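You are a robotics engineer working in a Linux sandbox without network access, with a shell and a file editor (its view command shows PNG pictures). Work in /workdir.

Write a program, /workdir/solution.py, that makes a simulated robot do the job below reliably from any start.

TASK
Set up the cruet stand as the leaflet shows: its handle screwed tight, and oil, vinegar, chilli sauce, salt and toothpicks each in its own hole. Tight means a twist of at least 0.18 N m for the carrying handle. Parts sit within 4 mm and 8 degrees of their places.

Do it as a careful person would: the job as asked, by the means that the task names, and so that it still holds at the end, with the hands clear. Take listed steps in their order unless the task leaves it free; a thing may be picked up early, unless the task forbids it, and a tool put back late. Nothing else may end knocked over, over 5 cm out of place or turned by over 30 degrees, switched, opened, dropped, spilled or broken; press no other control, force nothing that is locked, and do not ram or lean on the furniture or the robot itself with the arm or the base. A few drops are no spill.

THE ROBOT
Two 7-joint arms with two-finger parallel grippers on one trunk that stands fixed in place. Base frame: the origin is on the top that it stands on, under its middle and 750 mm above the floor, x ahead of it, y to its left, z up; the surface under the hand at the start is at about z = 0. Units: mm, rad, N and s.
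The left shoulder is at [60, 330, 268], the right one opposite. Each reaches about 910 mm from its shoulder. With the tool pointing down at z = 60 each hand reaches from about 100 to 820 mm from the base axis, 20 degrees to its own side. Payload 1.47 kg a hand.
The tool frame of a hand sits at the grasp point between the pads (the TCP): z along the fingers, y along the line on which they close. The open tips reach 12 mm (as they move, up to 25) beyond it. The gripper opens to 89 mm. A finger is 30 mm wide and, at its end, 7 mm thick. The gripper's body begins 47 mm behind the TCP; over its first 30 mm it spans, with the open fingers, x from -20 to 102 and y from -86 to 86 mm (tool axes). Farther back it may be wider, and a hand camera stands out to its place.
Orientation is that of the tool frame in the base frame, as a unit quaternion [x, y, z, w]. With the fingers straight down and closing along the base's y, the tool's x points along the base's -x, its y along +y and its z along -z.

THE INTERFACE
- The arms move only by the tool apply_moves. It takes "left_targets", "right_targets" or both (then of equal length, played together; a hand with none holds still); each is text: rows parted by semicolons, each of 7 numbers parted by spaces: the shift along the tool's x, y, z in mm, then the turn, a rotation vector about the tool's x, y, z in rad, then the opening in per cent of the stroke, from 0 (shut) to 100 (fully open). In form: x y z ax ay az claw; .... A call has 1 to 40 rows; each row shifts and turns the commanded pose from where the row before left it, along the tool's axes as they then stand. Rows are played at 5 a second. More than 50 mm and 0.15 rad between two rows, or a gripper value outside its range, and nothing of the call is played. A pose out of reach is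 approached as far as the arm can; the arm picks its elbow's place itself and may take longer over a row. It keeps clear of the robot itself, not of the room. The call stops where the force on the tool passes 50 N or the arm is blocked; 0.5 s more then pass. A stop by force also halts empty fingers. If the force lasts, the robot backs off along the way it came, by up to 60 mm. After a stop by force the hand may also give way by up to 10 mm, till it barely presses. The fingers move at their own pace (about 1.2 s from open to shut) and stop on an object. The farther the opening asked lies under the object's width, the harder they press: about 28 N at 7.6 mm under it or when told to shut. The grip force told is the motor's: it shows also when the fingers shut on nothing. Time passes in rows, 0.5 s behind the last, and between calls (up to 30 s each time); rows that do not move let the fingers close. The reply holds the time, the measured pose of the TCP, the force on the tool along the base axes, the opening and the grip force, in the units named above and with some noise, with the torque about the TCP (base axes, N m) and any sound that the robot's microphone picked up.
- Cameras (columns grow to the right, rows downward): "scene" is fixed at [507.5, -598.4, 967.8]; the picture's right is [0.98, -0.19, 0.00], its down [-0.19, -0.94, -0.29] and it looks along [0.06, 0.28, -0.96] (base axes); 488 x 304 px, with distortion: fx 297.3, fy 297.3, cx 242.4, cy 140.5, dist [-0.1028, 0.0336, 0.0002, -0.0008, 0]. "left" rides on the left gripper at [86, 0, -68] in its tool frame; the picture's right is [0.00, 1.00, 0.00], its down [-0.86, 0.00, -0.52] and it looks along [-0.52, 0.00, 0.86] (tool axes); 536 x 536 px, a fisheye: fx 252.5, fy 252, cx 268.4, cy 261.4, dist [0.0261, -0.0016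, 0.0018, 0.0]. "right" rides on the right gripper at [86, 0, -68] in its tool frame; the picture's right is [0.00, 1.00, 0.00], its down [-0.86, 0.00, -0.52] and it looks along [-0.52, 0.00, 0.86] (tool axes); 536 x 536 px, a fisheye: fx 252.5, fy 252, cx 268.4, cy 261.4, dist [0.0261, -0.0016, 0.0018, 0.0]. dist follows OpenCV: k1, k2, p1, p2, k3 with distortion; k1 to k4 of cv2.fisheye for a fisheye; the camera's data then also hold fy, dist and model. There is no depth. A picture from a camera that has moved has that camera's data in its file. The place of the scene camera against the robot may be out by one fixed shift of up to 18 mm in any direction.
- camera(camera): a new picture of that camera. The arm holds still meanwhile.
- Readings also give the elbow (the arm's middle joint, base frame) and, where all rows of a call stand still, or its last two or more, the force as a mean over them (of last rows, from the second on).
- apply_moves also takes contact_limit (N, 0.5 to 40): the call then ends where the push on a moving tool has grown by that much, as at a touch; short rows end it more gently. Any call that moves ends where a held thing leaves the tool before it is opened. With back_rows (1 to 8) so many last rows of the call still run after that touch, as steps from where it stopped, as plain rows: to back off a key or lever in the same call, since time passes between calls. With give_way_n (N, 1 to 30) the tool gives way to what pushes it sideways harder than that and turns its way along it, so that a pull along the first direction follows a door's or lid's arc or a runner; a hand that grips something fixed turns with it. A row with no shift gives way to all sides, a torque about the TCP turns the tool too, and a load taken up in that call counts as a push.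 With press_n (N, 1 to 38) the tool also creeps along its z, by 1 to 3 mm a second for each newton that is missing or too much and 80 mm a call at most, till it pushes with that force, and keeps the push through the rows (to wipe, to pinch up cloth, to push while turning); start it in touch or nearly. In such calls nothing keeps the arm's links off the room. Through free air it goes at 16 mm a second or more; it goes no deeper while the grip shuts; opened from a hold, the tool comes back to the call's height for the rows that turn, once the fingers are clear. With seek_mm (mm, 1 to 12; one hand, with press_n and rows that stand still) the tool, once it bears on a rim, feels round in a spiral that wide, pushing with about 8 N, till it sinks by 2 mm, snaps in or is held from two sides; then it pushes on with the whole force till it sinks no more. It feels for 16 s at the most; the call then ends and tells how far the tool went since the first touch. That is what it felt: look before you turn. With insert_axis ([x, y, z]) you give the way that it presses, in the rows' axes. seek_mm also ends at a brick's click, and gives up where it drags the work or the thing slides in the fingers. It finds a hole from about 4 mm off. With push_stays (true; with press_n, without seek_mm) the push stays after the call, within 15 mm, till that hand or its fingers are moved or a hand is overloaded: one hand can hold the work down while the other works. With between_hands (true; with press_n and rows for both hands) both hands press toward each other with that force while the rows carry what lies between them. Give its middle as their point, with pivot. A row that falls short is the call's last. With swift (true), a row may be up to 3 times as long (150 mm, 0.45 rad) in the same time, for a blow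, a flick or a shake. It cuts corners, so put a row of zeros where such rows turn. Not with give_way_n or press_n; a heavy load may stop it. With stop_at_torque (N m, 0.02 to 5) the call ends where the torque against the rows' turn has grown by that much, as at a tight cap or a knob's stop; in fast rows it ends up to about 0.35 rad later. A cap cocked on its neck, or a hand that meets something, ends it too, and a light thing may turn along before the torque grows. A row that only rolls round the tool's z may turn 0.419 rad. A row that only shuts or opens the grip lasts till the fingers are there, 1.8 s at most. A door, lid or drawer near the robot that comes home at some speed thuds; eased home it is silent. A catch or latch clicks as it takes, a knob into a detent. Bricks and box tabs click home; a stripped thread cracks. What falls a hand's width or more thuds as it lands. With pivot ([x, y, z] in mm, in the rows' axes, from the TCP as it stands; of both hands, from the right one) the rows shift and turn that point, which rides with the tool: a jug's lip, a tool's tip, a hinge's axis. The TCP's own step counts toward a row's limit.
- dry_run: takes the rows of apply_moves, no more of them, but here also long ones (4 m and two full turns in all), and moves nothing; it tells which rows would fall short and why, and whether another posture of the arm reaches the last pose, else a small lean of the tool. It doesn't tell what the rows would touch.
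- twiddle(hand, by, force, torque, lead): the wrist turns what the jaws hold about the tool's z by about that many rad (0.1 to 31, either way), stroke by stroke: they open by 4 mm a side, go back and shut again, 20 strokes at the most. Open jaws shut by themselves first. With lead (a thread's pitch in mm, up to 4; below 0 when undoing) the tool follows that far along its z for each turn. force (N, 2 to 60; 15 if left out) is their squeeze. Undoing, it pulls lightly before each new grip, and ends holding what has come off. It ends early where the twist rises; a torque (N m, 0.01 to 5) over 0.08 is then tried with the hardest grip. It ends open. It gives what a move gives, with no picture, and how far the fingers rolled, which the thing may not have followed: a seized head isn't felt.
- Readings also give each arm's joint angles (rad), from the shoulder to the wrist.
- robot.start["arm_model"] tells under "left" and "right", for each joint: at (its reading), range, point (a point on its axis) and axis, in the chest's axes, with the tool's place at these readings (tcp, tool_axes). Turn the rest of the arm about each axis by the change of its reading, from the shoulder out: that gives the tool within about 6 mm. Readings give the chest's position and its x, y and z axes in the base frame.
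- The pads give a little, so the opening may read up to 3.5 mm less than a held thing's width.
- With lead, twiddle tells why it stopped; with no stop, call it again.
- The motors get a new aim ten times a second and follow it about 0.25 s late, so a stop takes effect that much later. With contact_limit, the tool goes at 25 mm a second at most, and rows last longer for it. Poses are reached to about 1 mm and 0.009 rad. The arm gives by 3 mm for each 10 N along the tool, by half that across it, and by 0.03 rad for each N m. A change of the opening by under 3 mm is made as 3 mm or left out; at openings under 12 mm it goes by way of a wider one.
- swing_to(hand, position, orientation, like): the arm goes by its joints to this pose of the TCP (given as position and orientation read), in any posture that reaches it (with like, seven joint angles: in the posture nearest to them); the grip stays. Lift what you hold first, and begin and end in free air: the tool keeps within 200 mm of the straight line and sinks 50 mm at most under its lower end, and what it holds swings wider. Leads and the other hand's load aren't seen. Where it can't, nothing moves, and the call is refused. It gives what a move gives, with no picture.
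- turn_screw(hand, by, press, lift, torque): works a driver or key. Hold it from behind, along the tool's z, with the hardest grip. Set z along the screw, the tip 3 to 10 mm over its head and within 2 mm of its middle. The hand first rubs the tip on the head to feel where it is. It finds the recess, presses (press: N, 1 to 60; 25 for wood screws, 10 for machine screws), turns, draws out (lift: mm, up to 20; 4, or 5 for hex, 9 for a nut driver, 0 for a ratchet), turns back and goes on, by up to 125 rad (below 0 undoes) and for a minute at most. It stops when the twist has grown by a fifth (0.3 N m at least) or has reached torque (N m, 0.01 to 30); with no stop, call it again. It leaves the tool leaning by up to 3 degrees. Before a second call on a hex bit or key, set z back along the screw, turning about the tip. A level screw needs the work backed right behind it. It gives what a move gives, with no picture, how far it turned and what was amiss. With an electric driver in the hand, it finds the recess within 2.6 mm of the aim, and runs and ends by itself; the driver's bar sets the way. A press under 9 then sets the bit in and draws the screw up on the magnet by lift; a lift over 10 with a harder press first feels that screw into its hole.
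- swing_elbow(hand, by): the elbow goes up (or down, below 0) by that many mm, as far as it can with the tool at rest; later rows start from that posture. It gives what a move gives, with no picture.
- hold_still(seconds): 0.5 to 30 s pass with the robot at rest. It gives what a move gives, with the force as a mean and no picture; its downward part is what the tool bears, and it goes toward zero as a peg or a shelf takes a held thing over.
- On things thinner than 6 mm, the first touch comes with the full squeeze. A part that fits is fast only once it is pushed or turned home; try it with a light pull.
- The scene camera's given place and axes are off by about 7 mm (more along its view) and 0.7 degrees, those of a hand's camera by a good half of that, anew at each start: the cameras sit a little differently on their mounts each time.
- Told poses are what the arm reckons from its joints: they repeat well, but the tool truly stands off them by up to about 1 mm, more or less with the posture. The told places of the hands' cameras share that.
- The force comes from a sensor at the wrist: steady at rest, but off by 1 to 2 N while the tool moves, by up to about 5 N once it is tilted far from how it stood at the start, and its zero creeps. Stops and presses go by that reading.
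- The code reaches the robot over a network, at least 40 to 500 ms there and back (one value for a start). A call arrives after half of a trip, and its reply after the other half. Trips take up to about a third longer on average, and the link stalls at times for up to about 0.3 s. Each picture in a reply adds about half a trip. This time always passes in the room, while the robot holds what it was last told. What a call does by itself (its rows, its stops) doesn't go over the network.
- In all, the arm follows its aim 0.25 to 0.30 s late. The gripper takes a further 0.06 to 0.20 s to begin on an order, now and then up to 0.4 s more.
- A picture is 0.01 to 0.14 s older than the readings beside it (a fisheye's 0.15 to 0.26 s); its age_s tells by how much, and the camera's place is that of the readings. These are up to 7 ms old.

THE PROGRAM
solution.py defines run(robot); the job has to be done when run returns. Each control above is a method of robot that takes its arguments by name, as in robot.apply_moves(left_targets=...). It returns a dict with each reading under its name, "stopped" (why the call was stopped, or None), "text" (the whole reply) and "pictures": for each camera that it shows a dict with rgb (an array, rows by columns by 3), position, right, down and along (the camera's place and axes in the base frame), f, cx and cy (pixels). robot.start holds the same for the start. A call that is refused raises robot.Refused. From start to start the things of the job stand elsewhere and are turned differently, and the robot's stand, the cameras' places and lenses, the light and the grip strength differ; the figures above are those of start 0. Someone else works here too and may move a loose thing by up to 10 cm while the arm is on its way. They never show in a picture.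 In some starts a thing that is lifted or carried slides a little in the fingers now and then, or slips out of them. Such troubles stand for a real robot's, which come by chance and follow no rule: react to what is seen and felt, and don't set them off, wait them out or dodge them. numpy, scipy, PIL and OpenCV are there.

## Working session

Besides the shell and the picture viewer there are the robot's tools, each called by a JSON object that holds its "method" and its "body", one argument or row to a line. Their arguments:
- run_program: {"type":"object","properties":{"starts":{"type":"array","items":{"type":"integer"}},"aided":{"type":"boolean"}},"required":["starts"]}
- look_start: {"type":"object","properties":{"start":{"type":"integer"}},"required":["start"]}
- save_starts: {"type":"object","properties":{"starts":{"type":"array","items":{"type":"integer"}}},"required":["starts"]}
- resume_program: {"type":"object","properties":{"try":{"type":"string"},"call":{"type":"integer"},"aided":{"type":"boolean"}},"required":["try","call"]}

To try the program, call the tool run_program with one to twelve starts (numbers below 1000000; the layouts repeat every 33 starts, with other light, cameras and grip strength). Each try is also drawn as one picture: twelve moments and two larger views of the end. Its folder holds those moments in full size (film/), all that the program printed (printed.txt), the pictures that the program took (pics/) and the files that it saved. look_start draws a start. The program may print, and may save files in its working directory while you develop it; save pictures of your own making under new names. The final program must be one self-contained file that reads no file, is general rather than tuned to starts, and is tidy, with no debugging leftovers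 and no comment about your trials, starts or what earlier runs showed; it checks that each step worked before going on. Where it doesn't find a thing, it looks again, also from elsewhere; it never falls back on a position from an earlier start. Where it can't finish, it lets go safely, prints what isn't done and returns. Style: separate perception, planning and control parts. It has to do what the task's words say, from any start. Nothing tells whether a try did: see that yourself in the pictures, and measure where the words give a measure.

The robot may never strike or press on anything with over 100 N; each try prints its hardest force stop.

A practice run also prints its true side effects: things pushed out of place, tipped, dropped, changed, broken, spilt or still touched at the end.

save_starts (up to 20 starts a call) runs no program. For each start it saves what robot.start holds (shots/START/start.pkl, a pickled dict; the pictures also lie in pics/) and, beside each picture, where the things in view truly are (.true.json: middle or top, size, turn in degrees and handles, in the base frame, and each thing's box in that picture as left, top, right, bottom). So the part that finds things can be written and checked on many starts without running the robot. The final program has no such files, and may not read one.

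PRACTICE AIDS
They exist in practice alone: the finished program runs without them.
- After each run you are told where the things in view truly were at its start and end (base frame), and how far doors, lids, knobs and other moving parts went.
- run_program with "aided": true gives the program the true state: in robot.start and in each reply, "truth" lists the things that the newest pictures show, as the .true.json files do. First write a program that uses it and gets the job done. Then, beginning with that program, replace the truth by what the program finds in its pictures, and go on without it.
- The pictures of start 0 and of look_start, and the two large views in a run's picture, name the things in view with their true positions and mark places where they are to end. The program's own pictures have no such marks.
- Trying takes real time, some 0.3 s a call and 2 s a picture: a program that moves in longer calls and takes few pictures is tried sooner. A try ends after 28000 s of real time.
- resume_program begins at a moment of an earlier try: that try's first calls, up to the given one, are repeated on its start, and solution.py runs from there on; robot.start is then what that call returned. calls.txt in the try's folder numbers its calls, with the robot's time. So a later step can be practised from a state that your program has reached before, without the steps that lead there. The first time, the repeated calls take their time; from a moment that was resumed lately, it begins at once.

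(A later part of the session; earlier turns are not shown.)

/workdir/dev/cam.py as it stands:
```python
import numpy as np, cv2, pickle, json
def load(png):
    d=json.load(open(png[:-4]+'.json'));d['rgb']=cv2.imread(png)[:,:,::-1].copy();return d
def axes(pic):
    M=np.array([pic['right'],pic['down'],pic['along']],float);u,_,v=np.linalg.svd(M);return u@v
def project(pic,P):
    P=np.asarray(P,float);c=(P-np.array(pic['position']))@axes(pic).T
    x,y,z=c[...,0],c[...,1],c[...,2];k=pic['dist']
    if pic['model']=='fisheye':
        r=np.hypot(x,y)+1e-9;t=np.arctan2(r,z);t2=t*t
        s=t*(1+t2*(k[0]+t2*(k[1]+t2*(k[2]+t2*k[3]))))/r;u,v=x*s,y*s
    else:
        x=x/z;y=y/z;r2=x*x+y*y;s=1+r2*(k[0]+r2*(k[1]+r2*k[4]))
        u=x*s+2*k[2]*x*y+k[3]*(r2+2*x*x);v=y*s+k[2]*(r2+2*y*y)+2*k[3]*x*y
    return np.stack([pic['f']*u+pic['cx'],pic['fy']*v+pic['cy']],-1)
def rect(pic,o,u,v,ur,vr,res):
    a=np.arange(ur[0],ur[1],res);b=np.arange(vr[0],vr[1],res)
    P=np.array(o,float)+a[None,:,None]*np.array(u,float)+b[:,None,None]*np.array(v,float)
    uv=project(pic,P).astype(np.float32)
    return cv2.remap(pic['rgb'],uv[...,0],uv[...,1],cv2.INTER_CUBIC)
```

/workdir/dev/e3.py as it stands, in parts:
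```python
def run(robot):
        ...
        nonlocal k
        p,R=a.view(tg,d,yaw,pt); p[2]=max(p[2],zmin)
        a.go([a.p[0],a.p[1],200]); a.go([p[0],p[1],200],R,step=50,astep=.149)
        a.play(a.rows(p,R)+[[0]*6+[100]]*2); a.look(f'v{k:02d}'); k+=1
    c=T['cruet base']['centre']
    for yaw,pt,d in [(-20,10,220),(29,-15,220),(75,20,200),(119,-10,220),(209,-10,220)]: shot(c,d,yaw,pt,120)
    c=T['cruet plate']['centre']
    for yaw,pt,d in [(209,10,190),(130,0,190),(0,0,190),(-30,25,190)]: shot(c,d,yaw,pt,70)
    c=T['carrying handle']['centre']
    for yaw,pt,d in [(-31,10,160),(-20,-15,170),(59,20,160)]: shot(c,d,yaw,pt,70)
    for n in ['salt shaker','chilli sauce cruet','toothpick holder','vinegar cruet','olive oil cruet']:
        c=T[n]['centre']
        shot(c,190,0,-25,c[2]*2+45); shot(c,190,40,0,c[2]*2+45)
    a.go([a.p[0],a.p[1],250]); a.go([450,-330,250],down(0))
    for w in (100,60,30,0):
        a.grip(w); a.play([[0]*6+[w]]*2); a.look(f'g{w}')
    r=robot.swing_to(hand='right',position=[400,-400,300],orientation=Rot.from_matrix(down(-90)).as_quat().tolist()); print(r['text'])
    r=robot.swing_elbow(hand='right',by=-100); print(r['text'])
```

```bash
cd /workdir; head -30 runs/006_start38/printed.txt | cut -c1-900; python3 - <<'E'
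import pickle,cv2,numpy as np,glob
ims=[cv2.resize(pickle.load(open(f,'rb'))['pictures']['right']['rgb'][:,:,::-1],None,fx=.5,fy=.5,interpolation=cv2.INTER_AREA) for f in sorted(glob.glob('runs/006_start38/v*.pkl'))+['runs/006_start38/g30.pkl','runs/006_start38/g0.pkl']]
cv2.imwrite('tmp/m.png',np.vstack([np.hstack(ims[i:i+6]) for i in range(0,24,6)]))
E
```

```text
go [450  19 420] -> [449.2  18.7 419.7] ang 0.11 F [0.2, 0.3, 0.1] q [0.288, 0.141, 0.44, 1.33, -0.063, 1.681, -2.423] t 1.3
go [400 400 420] -> [401.9 399.7 419.5] ang 0.2 F [0.0, 0.1, -0.1] q [0.637, -0.496, -0.576, 1.857, -0.264, 1.705, -3.06] t 4.1
go [ 400 -330  330] -> [ 399.6 -329.7  329.8] ang 0.23 F [0.1, 0.2, -0.1] q [1.306, -0.895, -0.826, 2.15, -0.616, 1.669, -2.501] t 5.4
{'stopped': None, 'text': 'every row is in reach', 'every row is in reach': '', 'truth': [{'name': 'cruet base', 'centre': [484.0, -249.0, 37.0], 'size': [200.0, 120.0, 74.0], 'yaw': -61.0, 'tilt': 0, 'foot_top_z': [0.0, 74.0]}, {'name': 'cruet plate', 'centre': [267.0, -414.0, 10.0], 'size': [200.0, 120.0, 20.0], 'yaw': -129.0, 'tilt': 0, 'foot_top_z': [0.0, 20.0]}, {'name': 'olive oil cruet', 'centre': [755.0, -282.0, 63.0], 'size': [45.0, 45.0, 125.0], 'yaw': -174.0, 'tilt': 0, 'foot_top_z': [0.0, 125.0]}, {'name': 'vinegar cruet', 'centre': [672.0, -232.0, 63.0], 'size': [45.0, 45.0, 125.0], 'yaw': 174.0, 'tilt': 0, 'foot_top_z': [0.0, 125.0]}, {'name': 'chilli sauce cruet', 'centre': [633.0, -356.0, 48.0], 'size': [33.0, 33.0, 95.0], 'yaw': 122.0, 'tilt': 0, 'foot_top_z': [0.0, 95.0]}, {'name': 'salt shaker', 'centre': [436.0, -429.0, 35.0], 'size': [34.0, 34.0, 70.0], 'yaw': -118.0
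{'stopped': None, 'text': 'right hand would fall short: row 1 (row 1: joint 7 at its end (1 is at the shoulder); short by 43.0 mm and 0.192 rad; another posture of the arm reaches the last pose)', 'right hand would fall short': 'row 1 (row 1: joint 7 at its end (1 is at the shoulder); short by 43.0 mm and 0.192 rad; another posture of the arm reaches the last pose)', 'truth': [{'name': 'cruet base', 'centre': [484.0, -249.0, 37.0], 'size': [200.0, 120.0, 74.0], 'yaw': -61.0, 'tilt': 0, 'foot_top_z': [0.0, 74.0]}, {'name': 'cruet plate', 'centre': [267.0, -414.0, 10.0], 'size': [200.0, 120.0, 20.0], 'yaw': -129.0, 'tilt': 0, 'foot_top_z': [0.0, 20.0]}, {'name': 'olive oil cruet', 'centre': [755.0, -282.0, 63.0], 'size': [45.0, 45.0, 125.0], 'yaw': -174.0, 'tilt': 0, 'foot_top_z': [0.0, 125.0]}, {'name': 'vinegar cruet', 'centre': [672.0, -232.0, 63.0], 'size': [45.0, 45.0, 125.0], 'yaw': 
{'stopped': None, 'text': "right hand would fall short: row 3, 4 (row 3: the arm would meet the robot's body; short by 46.0 mm and 0.0 rad; no clear posture reaches the last pose from here)", 'right hand would fall short': "row 3, 4 (row 3: the arm would meet the robot's body; short by 46.0 mm and 0.0 rad; no clear posture reaches the last pose from here)", 'truth': [{'name': 'cruet base', 'centre': [484.0, -249.0, 37.0], 'size': [200.0, 120.0, 74.0], 'yaw': -61.0, 'tilt': 0, 'foot_top_z': [0.0, 74.0]}, {'name': 'cruet plate', 'centre': [267.0, -414.0, 10.0], 'size': [200.0, 120.0, 20.0], 'yaw': -129.0, 'tilt': 0, 'foot_top_z': [0.0, 20.0]}, {'name': 'olive oil cruet', 'centre': [755.0, -282.0, 63.0], 'size': [45.0, 45.0, 125.0], 'yaw': -174.0, 'tilt': 0, 'foot_top_z': [0.0, 125.0]}, {'name': 'vinegar cruet', 'centre': [672.0, -232.0, 63.0], 'size': [45.0, 45.0, 125.0], 'yaw': 174.0, 'ti
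go [ 399.6 -329.7  200. ] -> [ 399.2 -330.4  200.4] ang 0.34 F [0.0, -0.1, -0.2] q [1.285, -0.962, -1.042, 2.461, -0.805, 1.388, -2.443] t 7.3
go [ 477.96 -246.8   200.  ] -> [ 478.  -246.1  200.3] ang 0.17 F [-0.1, 0.0, -0.3] q [1.852, -0.641, -1.47, 2.065, -0.527, 1.333, -2.169] t 9.4
go [ 478.8 -247.3  200. ] -> [ 478.4 -247.8  200.3] ang 0.0 F [0.0, 0.1, -0.4] q [1.843, -0.635, -1.464, 2.072, -0.531, 1.326, -2.168] t 12.6
go [ 433.33 -277.09  200.  ] -> [ 433.8 -276.2  200.2] ang 0.38 F [0.2, -0.3, 0.2] q [1.356, -1.07, -1.082, 2.548, -0.988, 1.15, -2.791] t 14.7
go [ 432.7 -277.3  200. ] -> [ 432.8 -277.8  201.3] ang 0.23 F [0.2, -0.2, -0.1] q [1.346, -1.068, -1.073, 2.555, -0.991, 1.15, -2.793] t 17.5
go [ 488.9 -230.7  200. ] -> [ 479.2 -237.8  198.4] ang 9.45 F [-0.1, -0.2, 0.0] q [2.531, -1.831, -0.871, 1.967, -1.585, 2.567, -3.063] t 19.8
go [ 478.5 -238.6  200. ] -> [ 478.5 -238.7  199.2] ang 0.16 F [-0.1, -0.5, -0.2] q [2.524, -1.82, -0.878, 1.967, -1.573, 2.56, -3.06] t 21.7
go [ 507.37 -291.17  200.  ] -> [ 478.5 -238.7  199.2] ang 57.42 F [-0.3, -0.5, -0.2] q [2.524, -1.82, -0.876, 1.967, -1.573, 2.56, -3.06] t 22.6
go [ 478.5 -238.7  200. ] -> [ 478.5 -238.4  200.3] ang 0.1 F [-0.1, -0.4, -0.1] q [2.508, -1.798, -0.894, 1.965, -1.553, 2.538, -3.06] t 24.6
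go [ 526.17 -225.63  200.  ] -> [ 477.7 -238.8  199.3] ang 143.1 F [-0.3, -0.3, 0.0] q [2.51, -1.799, -0.897, 1.962, -1.548, 2.541, -3.058] t 25.5
go [ 477.8 -238.8  200. ] -> [ 477.7 -238.7  200.6] ang 0.0 F [-0.1, -0.6, 0.1] q [2.51, -1.796, -0.895, 1.96, -1.546, 2.541, -3.056] t 27.5
go [ 263.16 -416.13  200.  ] -> [ 475.6 -239.2  200.4] ang 141.36 F [-0.3, -0.4, 0.0] q [2.506, -1.798, -0.895, 1.969, -1.543, 2.541, -3.061] t 28.4
go [ 475.7 -239.1  200. ] -> [ 475.8 -239.3  199.3] ang 0.0 F [-0.3, -0.4, 0.0] q [2.505, -1.799, -0.897, 1.97, -1.545, 2.539, -3.061] t 30.5
go [ 274.86 -423.37  200.  ] -> [ 473.8 -240.6  198.2] ang 63.91 F [-0.6, -0.1, -0.2] q [2.498, -1.805, -0.897, 1.976, -1.536, 2.539, -3.06] t 31.4
go [ 473.2 -242.4  200. ] -> [ 472.8 -241.9  200.3] ang 0.11 F [-0.2, -0.3, -0.1] q [2.492, -1.796, -0.899, 1.977, -1.525, 2.536, -3.058] t 33.5
go [ 254.77 -414.    200.  ] -> [ 254.7 -414.   200. ] ang 0.28 F [0.0, -0.4, 0.0] q [1.052, -1.773, -0.787, 2.724, -0.901, 2.053, -2.424] t 36.0
go [ 254.1 -413.4  200. ] -> [ 254.5 -413.6  200.4] ang 0.11 F [0.1, 0.2, -0.2] q [0.906, -1.634, -0.796, 2.742, -0.85, 1.906, -2.527] t 39.2
go [ 292.04 -428.46  200.  ] -> [ 292.3 -428.   200. ] ang 0.27 F [-0.7, 0.3, -0.3] q [1.098, -1.234, -1.131, 2.367, -0.667, 1.868, -2.145] t 40.9
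go [ 291.7 -428.2  200. ] -> [ 291.7 -427.9  200.7] ang 0.24 F [-0.5, 0.3, -0.3] q [1.096, -1.239, -1.129, 2.367, -0.663, 1.869, -2.147] t 44.1
go [ 599.03 -428.83  200.  ] -> [ 599.  -430.   198.3] ang 0.62 F [-0.1, 0.1, -0.4] q [2.042, -1.061, -1.621, 1.464, -0.915, 1.695, -2.234] t 46.2
go [ 599.3 -429.6  200. ] -> [ 599.3 -429.1  199.8] ang 0.54 F [-0.2, -0.1, -0.4] q [2.026, -1.052, -1.614, 1.489, -0.92, 1.676, -2.236] t 49.4
go [ 565.43 -413.51  200.  ] -> [ 565.3 -413.5  199.6] ang 0.5 F [0.3, -0.7, 0.0] q [1.618, -1.028, -1.382, 2.096, -1.232, 1.307, -2.159] t 50.9
go [ 565.8 -412.5  200. ] -> [ 565.2 -413.3  200. ] ang 0.16 F [0.2, -0.5, 0.0] q [1.609, -1.026, -1.382, 2.1, -1.225, 1.293, -2.161] t 54.0
go [ 599.73 -398.14  200.  ] -> [ 588.2 -402.4  200.2] ang 28.41 F [0.3, -0.4, -0.2] q [2.115, -1.421, -1.222, 1.648, -1.466, 2.059, -3.063] t 56.3
```

View /workdir/tmp/m.png

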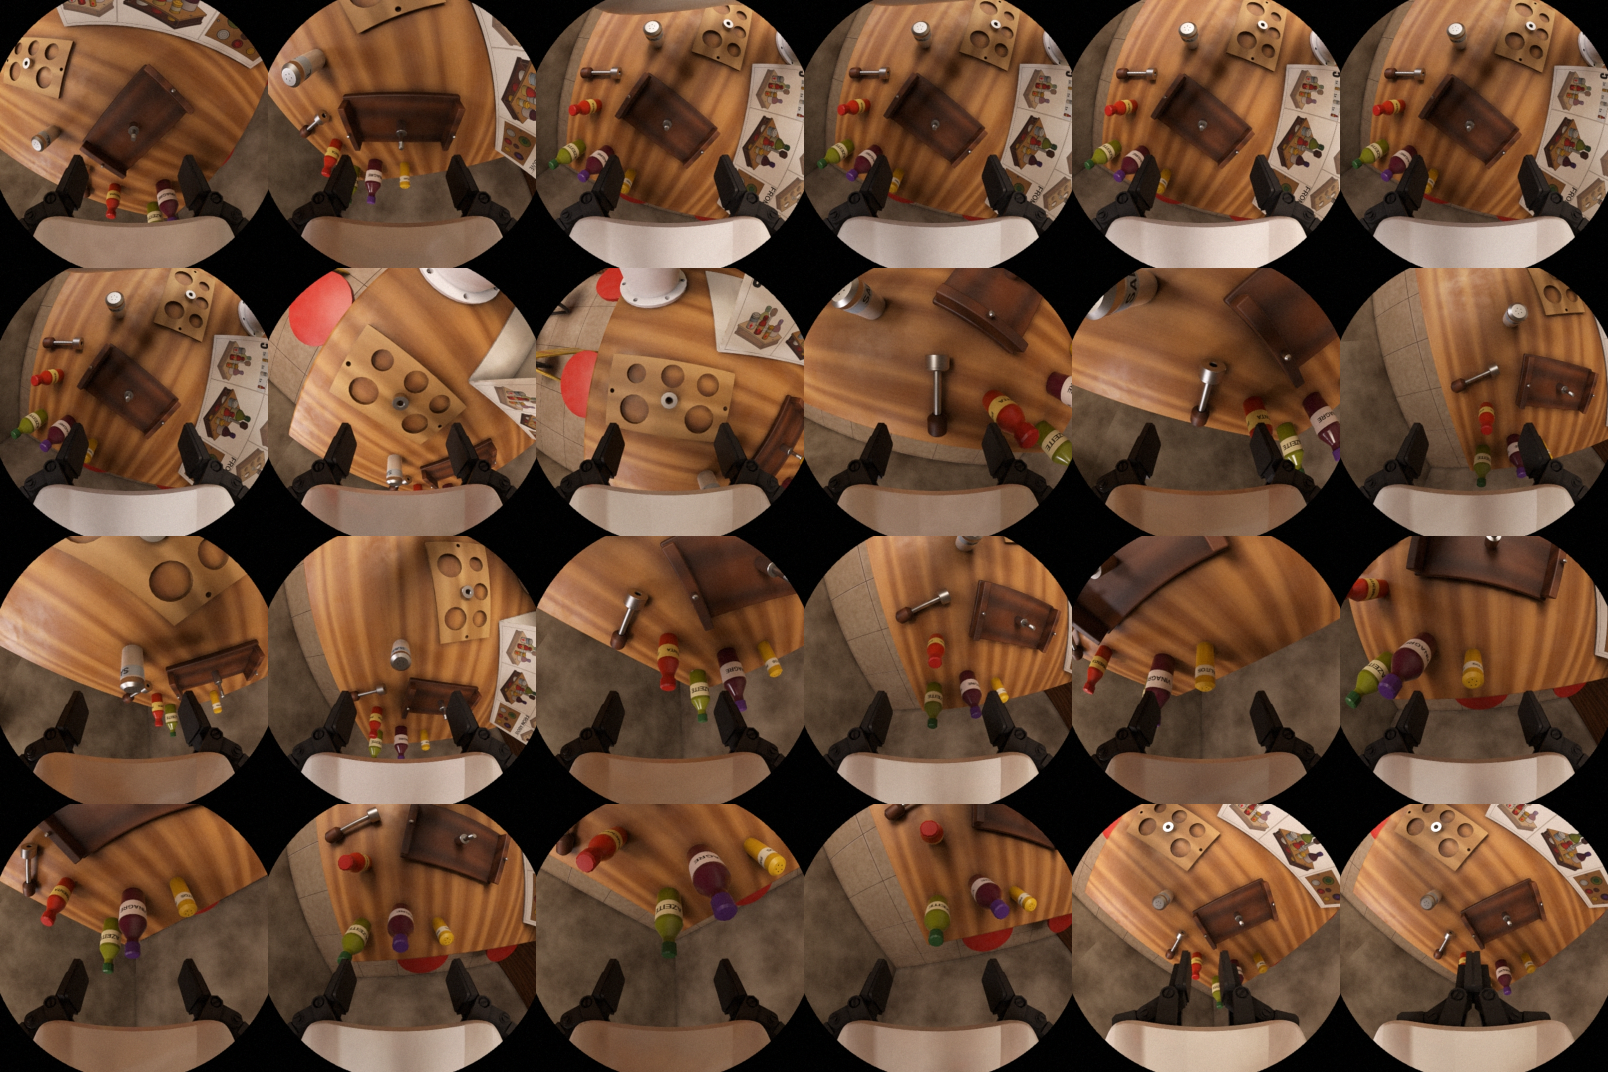

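```bash
cd /workdir; cat > tmp/a.py <<'E'
import sys;sys.path.insert(0,'dev')
from cam import *
def grid(im,ur,vr,res,step=10):
    im=im[:,:,::-1].copy()
    for a in range(int(np.ceil(ur[0]/step))*step,ur[1],step):
        x=int(round((a-ur[0])/res)); cv2.line(im,(x,0),(x,6),(0,255,0),1)
        if a%20==0: cv2.putText(im,str(a),(x-8,18),0,0.35,(0,255,255),1)
        for b in range(int(np.ceil(vr[0]/step))*step,vr[1],step):
            y=int(round((b-vr[0])/res)); im[y:y+1,x:x+1]=(0,255,0); cv2.circle(im,(x,y),1,(0,255,0),-1)
    for b in range(int(np.ceil(vr[0]/step))*step,vr[1],step):
        y=int(round((b-vr[0])/res))
        if b%20==0: cv2.putText(im,str(b),(0,y+4),0,0.35,(0,255,255),1)
    return im
def P(f,h): return pickle.load(open(f,'rb'))['pictures'][h]
def fr(yaw): y=np.radians(yaw); return np.array([np.cos(y),np.sin(y),0]),np.array([np.sin(y),-np.cos(y),0])
if __name__=='__main__':
    ims=[]
    u,v=fr(-129); ims.append(grid(rect(P('runs/006_start38/v08.pkl','right'),[267,-414,6],u,v,(-115,115),(-75,75),.3),(-115,115),(-75,75),.3))
    u,v=fr(-133); ims.append(grid(rect(P('runs/005_start1/o4.pkl','left'),[680,254,6],u,v,(-115,115),(-75,75),.3),(-115,115),(-75,75),.3))
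    u,v=fr(-37); ims.append(grid(rect(P('runs/004_start1/base_top.pkl','left'),[510,390,44],u,v,(-115,115),(-75,75),.3),(-115,115),(-75,75),.3))
    u,v=fr(-61); ims.append(grid(rect(P('runs/006_start38/v01.pkl','right'),[484,-249,0],u,[0,0,-1],(-115,115),(-100,50),.3),(-115,115),(-100,50),.3))
    cv2.imwrite('tmp/m.png',np.vstack([np.hstack(ims[:2]),np.hstack(ims[2:])]))
    ims=[]
    for f,c in [('v12',[436,-429]),('v14',[633,-356]),('v16',[637,-153]),('v18',[672,-232]),('v20',[755,-282])]:
        pic=P(f'runs/006_start38/{f}.pkl','right'); d=np.array(c)-pic['position'][:2]; d/=np.linalg.norm(d)
        ims.append(grid(rect(pic,c+[0],[d[1],-d[0],0],[0,0,-1],(-35,35),(-145,25),.25),(-35,35),(-145,25),.25))
    u,v=fr(-31)
    ims.append(grid(rect(P('runs/006_start38/v09.pkl','right'),np.array([586,-421,14])-55*u,v,-u,(-35,35),(-145,25),.25),(-35,35),(-145,25),.25))
    cv2.imwrite('tmp/m2.png',np.hstack(ims))
E
python3 tmp/a.py; cp tmp/a.py dev/gridv.py
```

```text
(no output)
```

View /workdir/tmp/m.png

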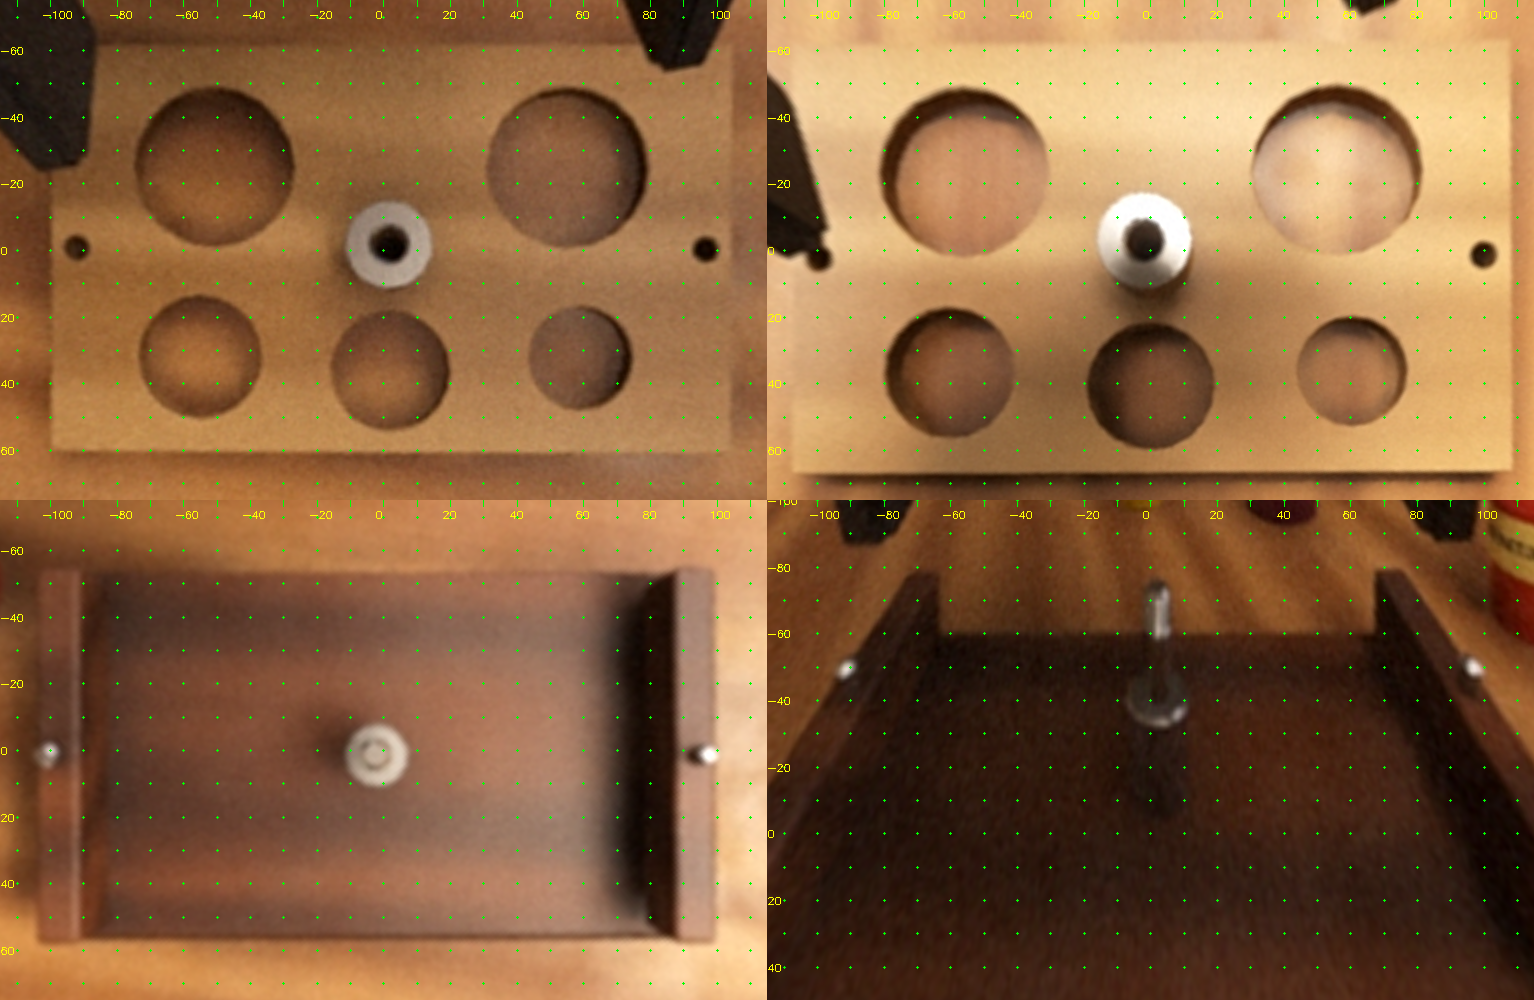

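View /workdir/tmp/m2.png

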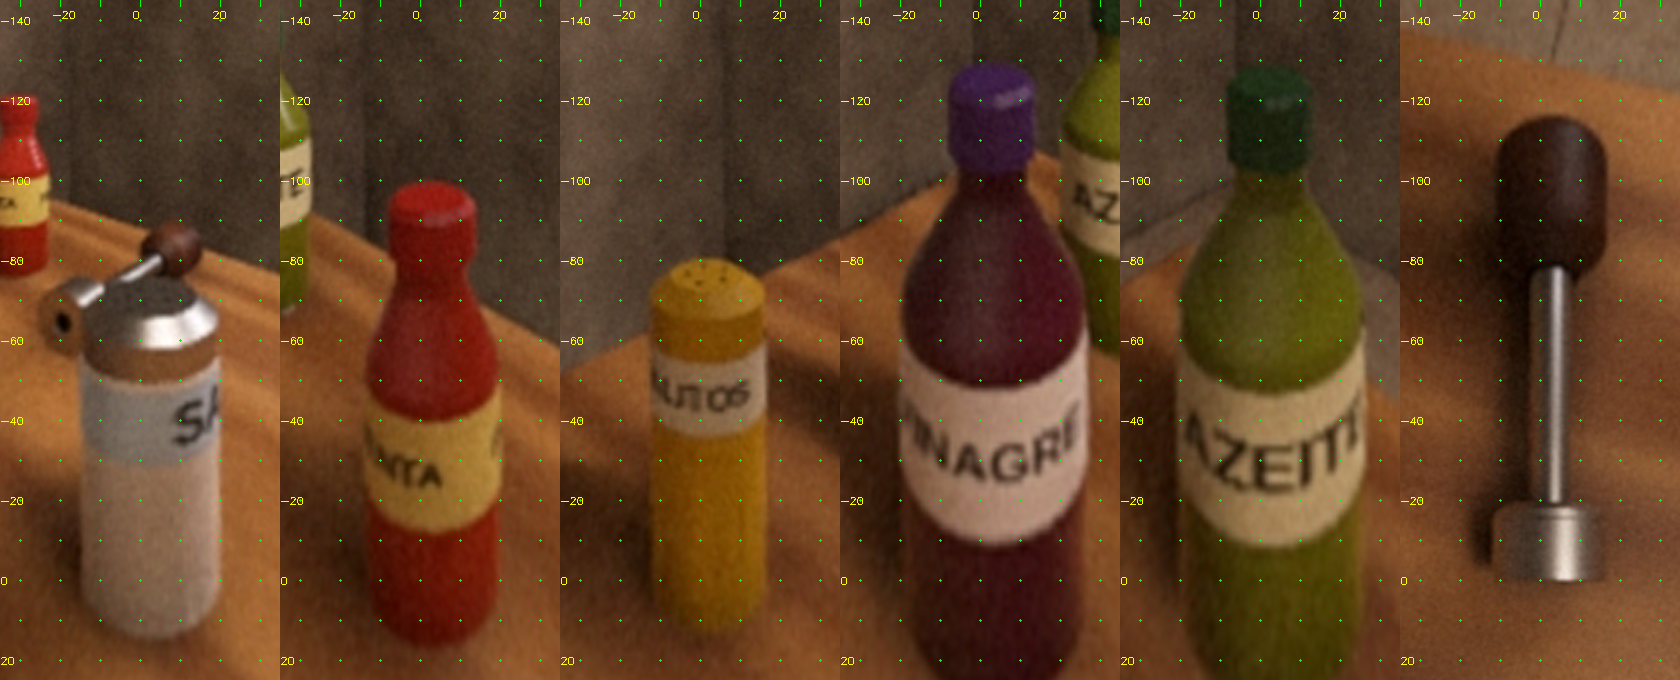

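```bash
cd /workdir; cat > dev/geo.py <<'E'
"""dev tool: bundle adjustment with free dimensions"""
import sys;sys.path.insert(0,'dev')
import numpy as np, cv2, pickle, json, glob
from scipy.spatial.transform import Rotation as Rot
from scipy.optimize import least_squares
from cam import *
np.set_printoptions(precision=2,suppress=True,linewidth=170)
D=dict(pl_t=8,pl_a=100,pl_b=60,big_x=52,big_y=23,big_r=23.5,sa_x=55,sa_y=33,sa_r=18,ch_y=37,ch_r=17.5,to_x=56,to_y=33,to_r=15,pin_x=92.5,pinh_r=3.8,boss_r=12,boss_z=20,bore_r=5.5,
 ba_a=100,ba_b=60,ba_t=10,w_in=88,w_out=99,w_b=55,w_z=41,post_r=9,post_z=40,stud_r=4,stud_z=74,pin_r=2.5,pin_z=49,bpin_x=93,
 so_r=13,so_z=18,rod_r=6,k0=76,k0r=9,k1=82,k_r=14,k2=104,k3r=9,k3=110,
 b_r=22,b_l0=24,b_l1=62,b_s0=74,b_s1=98,b_nr=8.5,b_c0=107,b_cr=10.5,b_h=125,
 c_r=16,c_l0=22,c_l1=48,c_s0=56,c_s1=75,c_nr=8.5,c_c0=81,c_cr=10.5,c_h=95,
 s_r=17,s_l0=39,s_l1=56,s_c=65,s_tr=12,s_h=70,
 t_r=14,t_l0=42,t_l1=60,t_c=71,t_tr=9,t_h=76)
class O: pass
def shapes(Dd):
    d=O();d.__dict__.update(Dd)
    S={}
    S['cruet plate']=dict(boxes=[((-d.pl_a,-d.pl_b,0),(d.pl_a,d.pl_b,d.pl_t))],lathes=[(0,0,[(d.pl_t,d.boss_r),(d.boss_z,d.boss_r)])],
      bores=[(x,y,r,d.pl_t) for x,y,r in [(-d.big_x,d.big_y,d.big_r),(d.big_x,d.big_y,d.big_r),(-d.sa_x,-d.sa_y,d.sa_r),(0,-d.ch_y,d.ch_r),(d.to_x,-d.to_y,d.to_r),(-d.pin_x,0,d.pinh_r),(d.pin_x,0,d.pinh_r)]]+[(0,0,d.bore_r,d.boss_z)])
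    S['cruet base']=dict(boxes=[((-d.ba_a,-d.ba_b,0),(d.ba_a,d.ba_b,d.ba_t)),((d.w_in,-d.w_b,d.ba_t),(d.w_out,d.w_b,d.w_z)),((-d.w_out,-d.w_b,d.ba_t),(-d.w_in,d.w_b,d.w_z))],
      lathes=[(0,0,[(d.ba_t,d.post_r),(d.post_z,d.post_r),(d.post_z,d.stud_r),(d.stud_z,d.stud_r)])]+[(s*d.bpin_x,0,[(d.w_z,d.pin_r),(d.pin_z,d.pin_r)]) for s in (-1,1)],bores=[])
    L=lambda p:dict(boxes=[],lathes=[(0,0,p)],bores=[])
    S['carrying handle']=L([(0,d.so_r),(d.so_z,d.so_r),(d.so_z,d.rod_r),(d.k0,d.rod_r),(d.k0,d.k0r),(d.k1,d.k_r),(d.k2,d.k_r),(d.k3,d.k3r)])
    S['olive oil cruet']=S['vinegar cruet']=L([(0,d.b_r),(d.b_l0,d.b_r),(d.b_l1,d.b_r),(d.b_s0,d.b_r),(d.b_s1,d.b_nr),(d.b_c0,d.b_nr),(d.b_c0,d.b_cr),(d.b_h,d.b_cr)])
    S['chilli sauce cruet']=L([(0,d.c_r),(d.c_l0,d.c_r),(d.c_l1,d.c_r),(d.c_s0,d.c_r),(d.c_s1,d.c_nr),(d.c_c0,d.c_nr),(d.c_c0,d.c_cr),(d.c_h,d.c_cr)])
    S['salt shaker']=L([(0,d.s_r),(d.s_l0,d.s_r),(d.s_l1,d.s_r),(d.s_c,d.s_r),(d.s_h,d.s_tr)])
    S['toothpick holder']=L([(0,d.t_r),(d.t_l0,d.t_r),(d.t_l1,d.t_r),(d.t_c,d.t_r),(d.t_h,d.t_tr)])
    return S
def inside(s,P,eps=.3):
    x,y,z=P[...,0],P[...,1],P[...,2];m=np.zeros(x.shape,bool)
    for lo,hi in s['boxes']: m|=np.all((P>np.array(lo)+eps)&(P<np.array(hi)-eps),-1)
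    for cx,cy,pr in s['lathes']:
        pr=np.array(pr); m|=(np.hypot(x-cx,y-cy)<np.interp(z,pr[:,0]+np.arange(len(pr))*1e-3,pr[:,1])-eps)&(z>pr[0,0]-eps)&(z<pr[-1,0]-eps)
    for cx,cy,r,zt in s['bores']: m&=np.hypot(x-cx,y-cy)>r+eps
    return m
def edges(s,eye):
    P=[];T=[]
    def line(a,b,n):
        t=(np.arange(n)[:,None]+1)/(n+1);P.append(a+t*(b-a));T.append(np.tile((b-a)/(np.linalg.norm(b-a)+1e-9),(n,1)))
    def circ(cx,cy,z,r,n=28):
        a=np.arange(n)*2*np.pi/n;P.append(np.c_[cx+r*np.cos(a),cy+r*np.sin(a),z+0*a]);T.append(np.c_[-np.sin(a),np.cos(a),0*a])
    for lo,hi in s['boxes']:
        B=np.array([lo,hi],float)
        for ax in range(3):
            for i in (0,1):
                for j in (0,1):
                    a=B[0].copy();a[(ax+1)%3]=B[i,(ax+1)%3];a[(ax+2)%3]=B[j,(ax+2)%3];b=a.copy();b[ax]=B[1,ax]
                    line(a,b,[24 if B[1,0]-B[0,0]>50 else 2,20,4][ax])
    for cx,cy,pr in s['lathes']:
        for z,r in pr: circ(cx,cy,z,r,24)
        for (z0,r0),(z1,r1) in zip(pr,pr[1:]):
            if z1-z0<1e-6: continue
            k=(r1-r0)/(z1-z0);e=eye-[cx,cy,z0];ph=np.arctan2(e[1],e[0]);c=(r0+k*e[2])/np.hypot(e[0],e[1])
            for sg in (-1,1):
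                a=ph+sg*np.arccos(np.clip(c,-1,1));u=np.array([np.cos(a),np.sin(a)])
                line(np.r_[[cx,cy]+r0*u,z0],np.r_[[cx,cy]+r1*u,z1],6)
                if abs(c)>.9: T[-1]=T[-1]*np.nan
    for cx,cy,r,zt in s['bores']: circ(cx,cy,zt,r,36 if r>10 else 12)
    return np.vstack(P),np.vstack(T)
def pose(n,v):
    if n=='carrying handle':
        R=Rot.from_euler('z',v[2],degrees=True).as_matrix()@Rot.from_euler('y',90-.65,degrees=True).as_matrix();return R,np.array([v[0],v[1],13.6])-55*R[:,2]
    return Rot.from_euler('z',v[2] if n in('cruet base','cruet plate') else 0,degrees=True).as_matrix(),np.array([v[0],v[1],0.])
def fix(pic,c,w=None):
    A=axes(pic);q=dict(pic);q['position']=np.array(pic['position'])+A.T@c[:3];A=Rot.from_rotvec(np.radians(c[3:6])).as_matrix()@A
    if w is not None: q['position']=q['position']+w[:3];A=A@Rot.from_rotvec(np.radians(w[3:])).as_matrix()
    q['right'],q['down'],q['along']=A;q['f']=pic['f']*(1+c[6]/100);q['fy']=pic['fy']*(1+c[6]/100);q['cx']=pic['cx']+c[7];q['cy']=pic['cy']+c[8];return q
MASK=np.zeros((536,536),np.uint8);cv2.circle(MASK,(268,261),270,255,-1)
for sg in (1,-1): cv2.fillPoly(MASK,[np.int32([[268+sg*x,y] for x,y in [(-135,303),(-105,303),(-85,345),(-105,430),(0,440),(0,540),(-270,540),(-270,400),(-190,375)]])],0)
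def match(pic,S,poses,rng):
    out=[]
    im=pic.setdefault('_im',cv2.GaussianBlur((pic['rgb'].astype(np.float32)/255)**GAM,(0,0),.6))
    eye=np.array(pic['position'])
    for n,(R,t) in poses.items():
        P,T=edges(S[n],R.T@(eye-t));W=P@R.T+t;ok=np.isfinite(T[:,0]);T=np.nan_to_num(T)
        uv=project(pic,W);d=project(pic,W+T@R.T*.5)-uv;l=np.linalg.norm(d,axis=1);nn=np.c_[-d[:,1],d[:,0]]/(l[:,None]+1e-9)
        dist=np.linalg.norm(W-eye,axis=1)
        ok&=(l*2>.4*pic['f']/dist)&(uv>8).all(1)&(uv<528).all(1)&(dist<330)
        ok[ok]&=MASK[uv[ok,1].astype(int),uv[ok,0].astype(int)]>0
        idx=np.flatnonzero(ok)
        if len(idx)<10: continue
        ray=W[idx,None]+((eye-W[idx])/dist[idx,None])[:,None]*np.r_[np.arange(1,20,1.),np.arange(20,200,4)][None,:,None]
        hid=np.zeros(len(idx),bool)
        for m,(R2,t2) in poses.items(): hid|=inside(S[m],(ray-t2)@R2).any(1)
        idx=idx[~hid]
        if len(idx)<10: continue
        s=np.arange(-rng-1,rng+1.01,.25);pr=0
        for o in (-1,0,1):
            q=(uv[idx,None]+o*np.c_[nn[idx,1],-nn[idx,0]][:,None]+s[None,:,None]*nn[idx,None]).astype(np.float32)
            pr=pr+cv2.remap(im,q[...,0],q[...,1],cv2.INTER_CUBIC)/3
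        g=np.linalg.norm(pr[:,4:]-pr[:,:-4],axis=2);s=s[2:-2]
        pk=(g[:,1:-1]>=g[:,2:])&(g[:,1:-1]>g[:,:-2]);sc=g[:,1:-1]*pk*np.exp(-.5*(s[1:-1]/rng*1.5)**2)
        k=sc.argmax(1)+1;i=np.arange(len(k));a,b,c=g[i,k-1],g[i,k],g[i,k+1]
        off=s[k]+.25*.5*(a-c)/(a-2*b+c-1e-9);mean=np.linalg.norm(pr.mean(1),axis=1)
        good=(sc.max(1)>0)&(b>.04*mean+.004)
        out.append((n,idx[good],(uv[idx]+off[:,None]*nn[idx])[good],nn[idx][good]))
    return out
GAM=2.2
def load_run(dirs,hand):
    return [load(f) for d in dirs for f in sorted(glob.glob(f'runs/{d}/pics/*_{hand}.png'))[1:]]
def tru(s): return {t['name']:np.array(t['centre'][:2]+[t['yaw']],float) for t in json.load(open(f'shots/{s}/pics/000_scene.true.json'))['things'] if t['name']!='leaflet'}
def solve(runs,Dd,free,rngs,intr=1e-3,vs=1e-3):
    for rng in rngs:
        S=shapes(Dd);M=[]
        for ri,r in enumerate(runs):
            ps={n:pose(n,v) for n,v in r['v'].items()}
            for pi,p in enumerate(r['pics']):
                q=fix(p,r['c'],r['w'][pi]);m=match(q,S,ps,rng);p['_im']=q['_im'];M.append((ri,pi,m))
        x0=np.concatenate([[Dd[k] for k in free]]+[np.r_[r['c'],np.concatenate(list(r['v'].values())),r['w'].ravel()] for r in runs])
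        lay={};i=len(free)
        for ri,r in enumerate(runs):
            lay[ri,'c']=i;i+=9
            for n in r['v']: lay[ri,n]=i;i+=3
            for pi in range(len(r['pics'])): lay[ri,pi]=i;i+=6
        H=np.zeros((i,i));g=np.zeros(i);res=[]
        Sd=[shapes({**Dd,k:Dd[k]+.05}) for k in free];dep={n:[j for j,s in enumerate(Sd) if s[n]!=S[n]] for n in S}
        for ri,pi,m in M:
            r=runs[ri];p=r['pics'][pi];q=fix(p,r['c'],r['w'][pi])
            for n,idx,tg,nn in m:
                R,t=pose(n,r['v'][n]);eye=R.T@(q['position']-t);P=edges(S[n],eye)[0][idx];W=P@R.T+t
                f=lambda q,W:((project(q,W)-tg)*nn).sum(1)
                e=f(q,W);J=[];cols=[]
                for j in dep[n]: J.append((f(q,edges(Sd[j][n],eye)[0][idx]@R.T+t)-e)/.05);cols.append(j)
                for j in range(9): J.append((f(fix(p,r['c']+np.eye(9)[j]*.01,r['w'][pi]),W)-e)/.01);cols.append(lay[ri,'c']+j)
                for j in range(6): J.append((f(fix(p,r['c'],r['w'][pi]+np.eye(6)[j]*.01),W)-e)/.01);cols.append(lay[ri,pi]+j)
                for j in range(3):
                    R2,t2=pose(n,r['v'][n]+np.eye(3)[j]*.01);J.append((f(q,P@R2.T+t2)-e)/.01);cols.append(lay[ri,n]+j)
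                J=np.array(J).T;w=1/(1+(e/(rng*.3))**2)**2;H[np.ix_(cols,cols)]+=J.T@(w[:,None]*J);g[cols]+=J.T@(w*e);res.append(e)
        pr=np.ones(len(x0))*.3;mu=x0.copy()
        for ri,r in enumerate(runs):
            k=lay[ri,'c'];pr[k:k+9]=1/np.array([5,5,5,.5,.5,.5,intr,intr*3,intr*3])**2;mu[k:k+9]=0
            for pi in range(len(r['pics'])): k=lay[ri,pi];pr[k:k+6]=1/(vs*np.array([1,1,1,.1,.1,.1]))**2;mu[k:k+6]=0
        x=x0-np.linalg.solve(H+np.diag(pr),g+pr*(x0-mu))
        for j,k in enumerate(free): Dd[k]=x[j]
        for ri,r in enumerate(runs):
            r['c']=x[lay[ri,'c']:][:9]
            for n in r['v']: r['v'][n]=x[lay[ri,n]:][:3]
            for pi in range(len(r['pics'])): r['w'][pi]=x[lay[ri,pi]:][:6]
        e=np.concatenate(res);print(rng,len(e),'med',np.median(abs(e)).round(3),[r['c'] for r in runs],flush=True)
def draw(r,pi,Dd,z=3):
    q=fix(r['pics'][pi],r['c'],r['w'][pi]);S=shapes(Dd);ps={n:pose(n,v) for n,v in r['v'].items()}
    im=cv2.resize((255*(q['rgb'][:,:,::-1]/255)**.7).astype(np.uint8),None,fx=z,fy=z,interpolation=cv2.INTER_CUBIC)
    for n,idx,tg,nn in match(q,S,ps,2):
        R,t=ps[n];uv=project(q,edges(S[n],R.T@(q['position']-t))[0][idx]@R.T+t)
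        for a in uv: cv2.circle(im,tuple(np.int32((a+.5)*z-.5+.5)),1,(0,255,0),-1)
    return im
if __name__=='__main__':
    runs=[dict(pics=load_run(['004_start1','005_start1'],'left'),v=tru(1)),dict(pics=load_run(['006_start38'],'right')[:-3],v=tru(38))]
    runs[1]['pics']=[p for i,p in enumerate(runs[1]['pics']) if i not in(3,4,5,6)]
    runs[0]['pics']=[p for i,p in enumerate(runs[0]['pics']) if i not in(7,8,9,10,12,13,14,15,16,17)]
    for r in runs: r['c']=np.zeros(9);r['w']=np.zeros((len(r['pics']),6))
    solve(runs,D,[],[10,10,8,8,6,6,5,4])
    solve(runs,D,list(D),[4,4,3,3,3,2,2,2],vs=.5)
    print({k:round(float(v),1) for k,v in D.items()})
    for r,s in zip(runs,(1,38)):
        print({n[:9]:(v-tru(s)[n]).round(1).tolist() for n,v in r['v'].items()});print(r['w'].std(0))
    for r in runs:
        for p in r['pics']: p.pop('_im',None)
    pickle.dump((runs,D),open('tmp/geo.pkl','wb'))
E
time python3 dev/geo.py
```

```text
10 22093 med 2.636 [array([ 0.24,  0.77,  1.44, -0.11, -0.  ,  0.05,  0.  ,  0.  , -0.  ]), array([ 0.25,  0.17,  0.72,  0.02, -0.2 ,  0.09,  0.  , -0.  , -0.  ])]
10 22216 med 1.966 [array([ 0.63,  1.2 ,  2.79, -0.13,  0.05,  0.09,  0.  ,  0.  , -0.  ]), array([ 0.29,  0.12,  1.27,  0.05, -0.35,  0.1 ,  0.  , -0.  , -0.  ])]
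8 22020 med 1.505 [array([ 0.88,  1.27,  3.75, -0.09,  0.08,  0.11,  0.  ,  0.  , -0.  ]), array([ 0.26,  0.01,  1.52,  0.07, -0.41,  0.09, -0.  , -0.  , -0.  ])]
8 22146 med 1.404 [array([ 1.  ,  1.18,  4.72, -0.02,  0.07,  0.13,  0.  ,  0.  , -0.  ]), array([ 0.27, -0.06,  1.67,  0.09, -0.44,  0.08, -0.  , -0.  ,  0.  ])]
6 21822 med 1.163 [array([ 1.11,  1.13,  5.35,  0.02,  0.06,  0.13,  0.  ,  0.  , -0.  ]), array([ 0.26, -0.11,  1.75,  0.09, -0.45,  0.06, -0.  , -0.  ,  0.  ])]
6 21940 med 1.125 [array([ 1.24,  1.08,  6.  ,  0.06,  0.05,  0.14,  0.  ,  0.  , -0.  ]), array([ 0.28, -0.12,  1.81,  0.09, -0.46,  0.06, -0.  , -0.  ,  0.  ])]
5 21701 med 1.013 [array([ 1.33,  0.98,  6.47,  0.09,  0.06,  0.14,  0.  ,  0.  , -0.  ]), array([ 0.27, -0.13,  1.84,  0.08, -0.46,  0.05, -0.  , -0.  , -0.  ])]
4 21335 med 0.909 [array([ 1.4 ,  0.89,  6.75,  0.11,  0.07,  0.15,  0.  ,  0.  , -0.  ]), array([ 0.27, -0.13,  1.87,  0.08, -0.46,  0.05, -0.  , -0.  , -0.  ])]
4 21405 med 0.895 [array([ 1.05,  1.1 ,  7.88,  0.  , -0.07,  0.12,  0.  , -0.  ,  0.  ]), array([ 0.24, -0.38,  1.88,  0.07, -0.44,  0.05, -0.  , -0.  ,  0.  ])]
4 21534 med 0.717 [array([ 0.77,  1.17,  8.8 , -0.03, -0.16,  0.11,  0.  , -0.  ,  0.  ]), array([ 0.18, -0.46,  1.9 ,  0.04, -0.44,  0.04, -0.  , -0.  ,  0.  ])]
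3 21126 med 0.553 [array([ 0.64,  1.01,  9.24,  0.01, -0.19,  0.11,  0.  ,  0.  ,  0.  ]), array([ 0.12, -0.47,  1.91,  0.02, -0.44,  0.02,  0.  ,  0.  ,  0.  ])]
3 21261 med 0.502 [array([ 0.5 ,  0.81,  9.62,  0.07, -0.21,  0.11,  0.  ,  0.  ,  0.  ]), array([ 0.11, -0.5 ,  1.92,  0.01, -0.44,  0.01,  0.  ,  0.  ,  0.  ])]
3 21289 med 0.468 [array([ 0.35,  0.6 ,  9.95,  0.12, -0.23,  0.09,  0.  ,  0.  ,  0.  ]), array([ 0.1 , -0.53,  1.94,  0.01, -0.44,  0.01,  0.  ,  0.  ,  0.  ])]
2 20642 med 0.398 [array([ 0.35,  0.39, 10.01,  0.18, -0.21,  0.07,  0.  ,  0.  ,  0.  ]), array([ 0.06, -0.49,  1.91,  0.  , -0.45,  0.  ,  0.  ,  0.  ,  0.  ])]
2 20668 med 0.378 [array([ 0.29,  0.23, 10.05,  0.22, -0.21,  0.06,  0.  ,  0.  ,  0.  ]), array([ 0.03, -0.46,  1.88, -0.  , -0.45, -0.  ,  0.  ,  0.  ,  0.  ])]
2 20699 med 0.365 [array([ 0.24,  0.15, 10.09,  0.24, -0.21,  0.05,  0.  ,  0.  ,  0.  ]), array([ 0.02, -0.46,  1.86, -0.  , -0.45, -0.  ,  0.  ,  0.  ,  0.  ])]
{'pl_t': 7.1, 'pl_a': 100.1, 'pl_b': 59.9, 'big_x': 52.2, 'big_y': 24.1, 'big_r': 23.8, 'sa_x': 56.3, 'sa_y': 32.1, 'sa_r': 18.3, 'ch_y': 36.1, 'ch_r': 17.8, 'to_x': 56.2, 'to_y': 32.1, 'to_r': 15.4, 'pin_x': 92.8, 'pinh_r': 3.9, 'boss_r': 11.8, 'boss_z': 19.1, 'bore_r': 5.5, 'ba_a': 99.4, 'ba_b': 60.0, 'ba_t': 11.5, 'w_in': 87.6, 'w_out': 99.0, 'w_b': 55.0, 'w_z': 40.1, 'post_r': 8.9, 'post_z': 39.9, 'stud_r': 3.4, 'stud_z': 72.7, 'pin_r': 2.1, 'pin_z': 48.4, 'bpin_x': 93.1, 'so_r': 13.4, 'so_z': 16.9, 'rod_r': 4.2, 'k0': 74.6, 'k0r': 6.5, 'k1': 81.7, 'k_r': 13.8, 'k2': 104.0, 'k3r': 6.7, 'k3': 110.4, 'b_r': 22.4, 'b_l0': 22.3, 'b_l1': 57.4, 'b_s0': 73.4, 'b_s1': 96.7, 'b_nr': 8.9, 'b_c0': 107.3, 'b_cr': 10.8, 'b_h': 122.8, 'c_r': 16.7, 'c_l0': 27.4, 'c_l1': 51.3, 'c_s0': 53.8, 'c_s1': 73.8, 'c_nr': 9.2, 'c_c0':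 81.1, 'c_cr': 10.9, 'c_h': 92.6, 's_r': 17.1, 's_l0': 38.9, 's_l1': 54.9, 's_c': 65.3, 's_tr': 11.9, 's_h': 69.4, 't_r': 14.0, 't_l0': 44.6, 't_l1': 60.7, 't_c': 70.9, 't_tr': 9.0, 't_h': 75.1}
{'cruet bas': [1.3, 0.4, -0.1], 'cruet pla': [-1.5, 1.9, 0.3], 'olive oil': [-0.6, 1.3, 0.0], 'vinegar c': [0.1, 0.9, 0.0], 'chilli sa': [0.6, 2.5, 0.0], 'salt shak': [-0.9, 1.3, 0.0], 'toothpick': [4.0, -6.8, 0.0], 'carrying ': [-0.3, 1.3, 0.1]}
[0.68 0.58 0.33 0.02 0.03 0.03]
{'cruet bas': [-0.6, -0.6, 0.1], 'cruet pla': [-0.9, -0.7, -0.2], 'olive oil': [-0.1, -0.9, 0.0], 'vinegar c': [0.3, -1.2, 0.0], 'chilli sa': [0.3, -1.3, 0.0], 'salt shak': [0.1, -0.7, 0.0], 'toothpick': [-0.1, -0.2, 0.0], 'carrying ': [0.1, -1.3, -0.4]}
[0.39 0.27 0.34 0.02 0.02 0.01]
real	1m17.552s
user	1m15.121s
sys	0m0.978s
```

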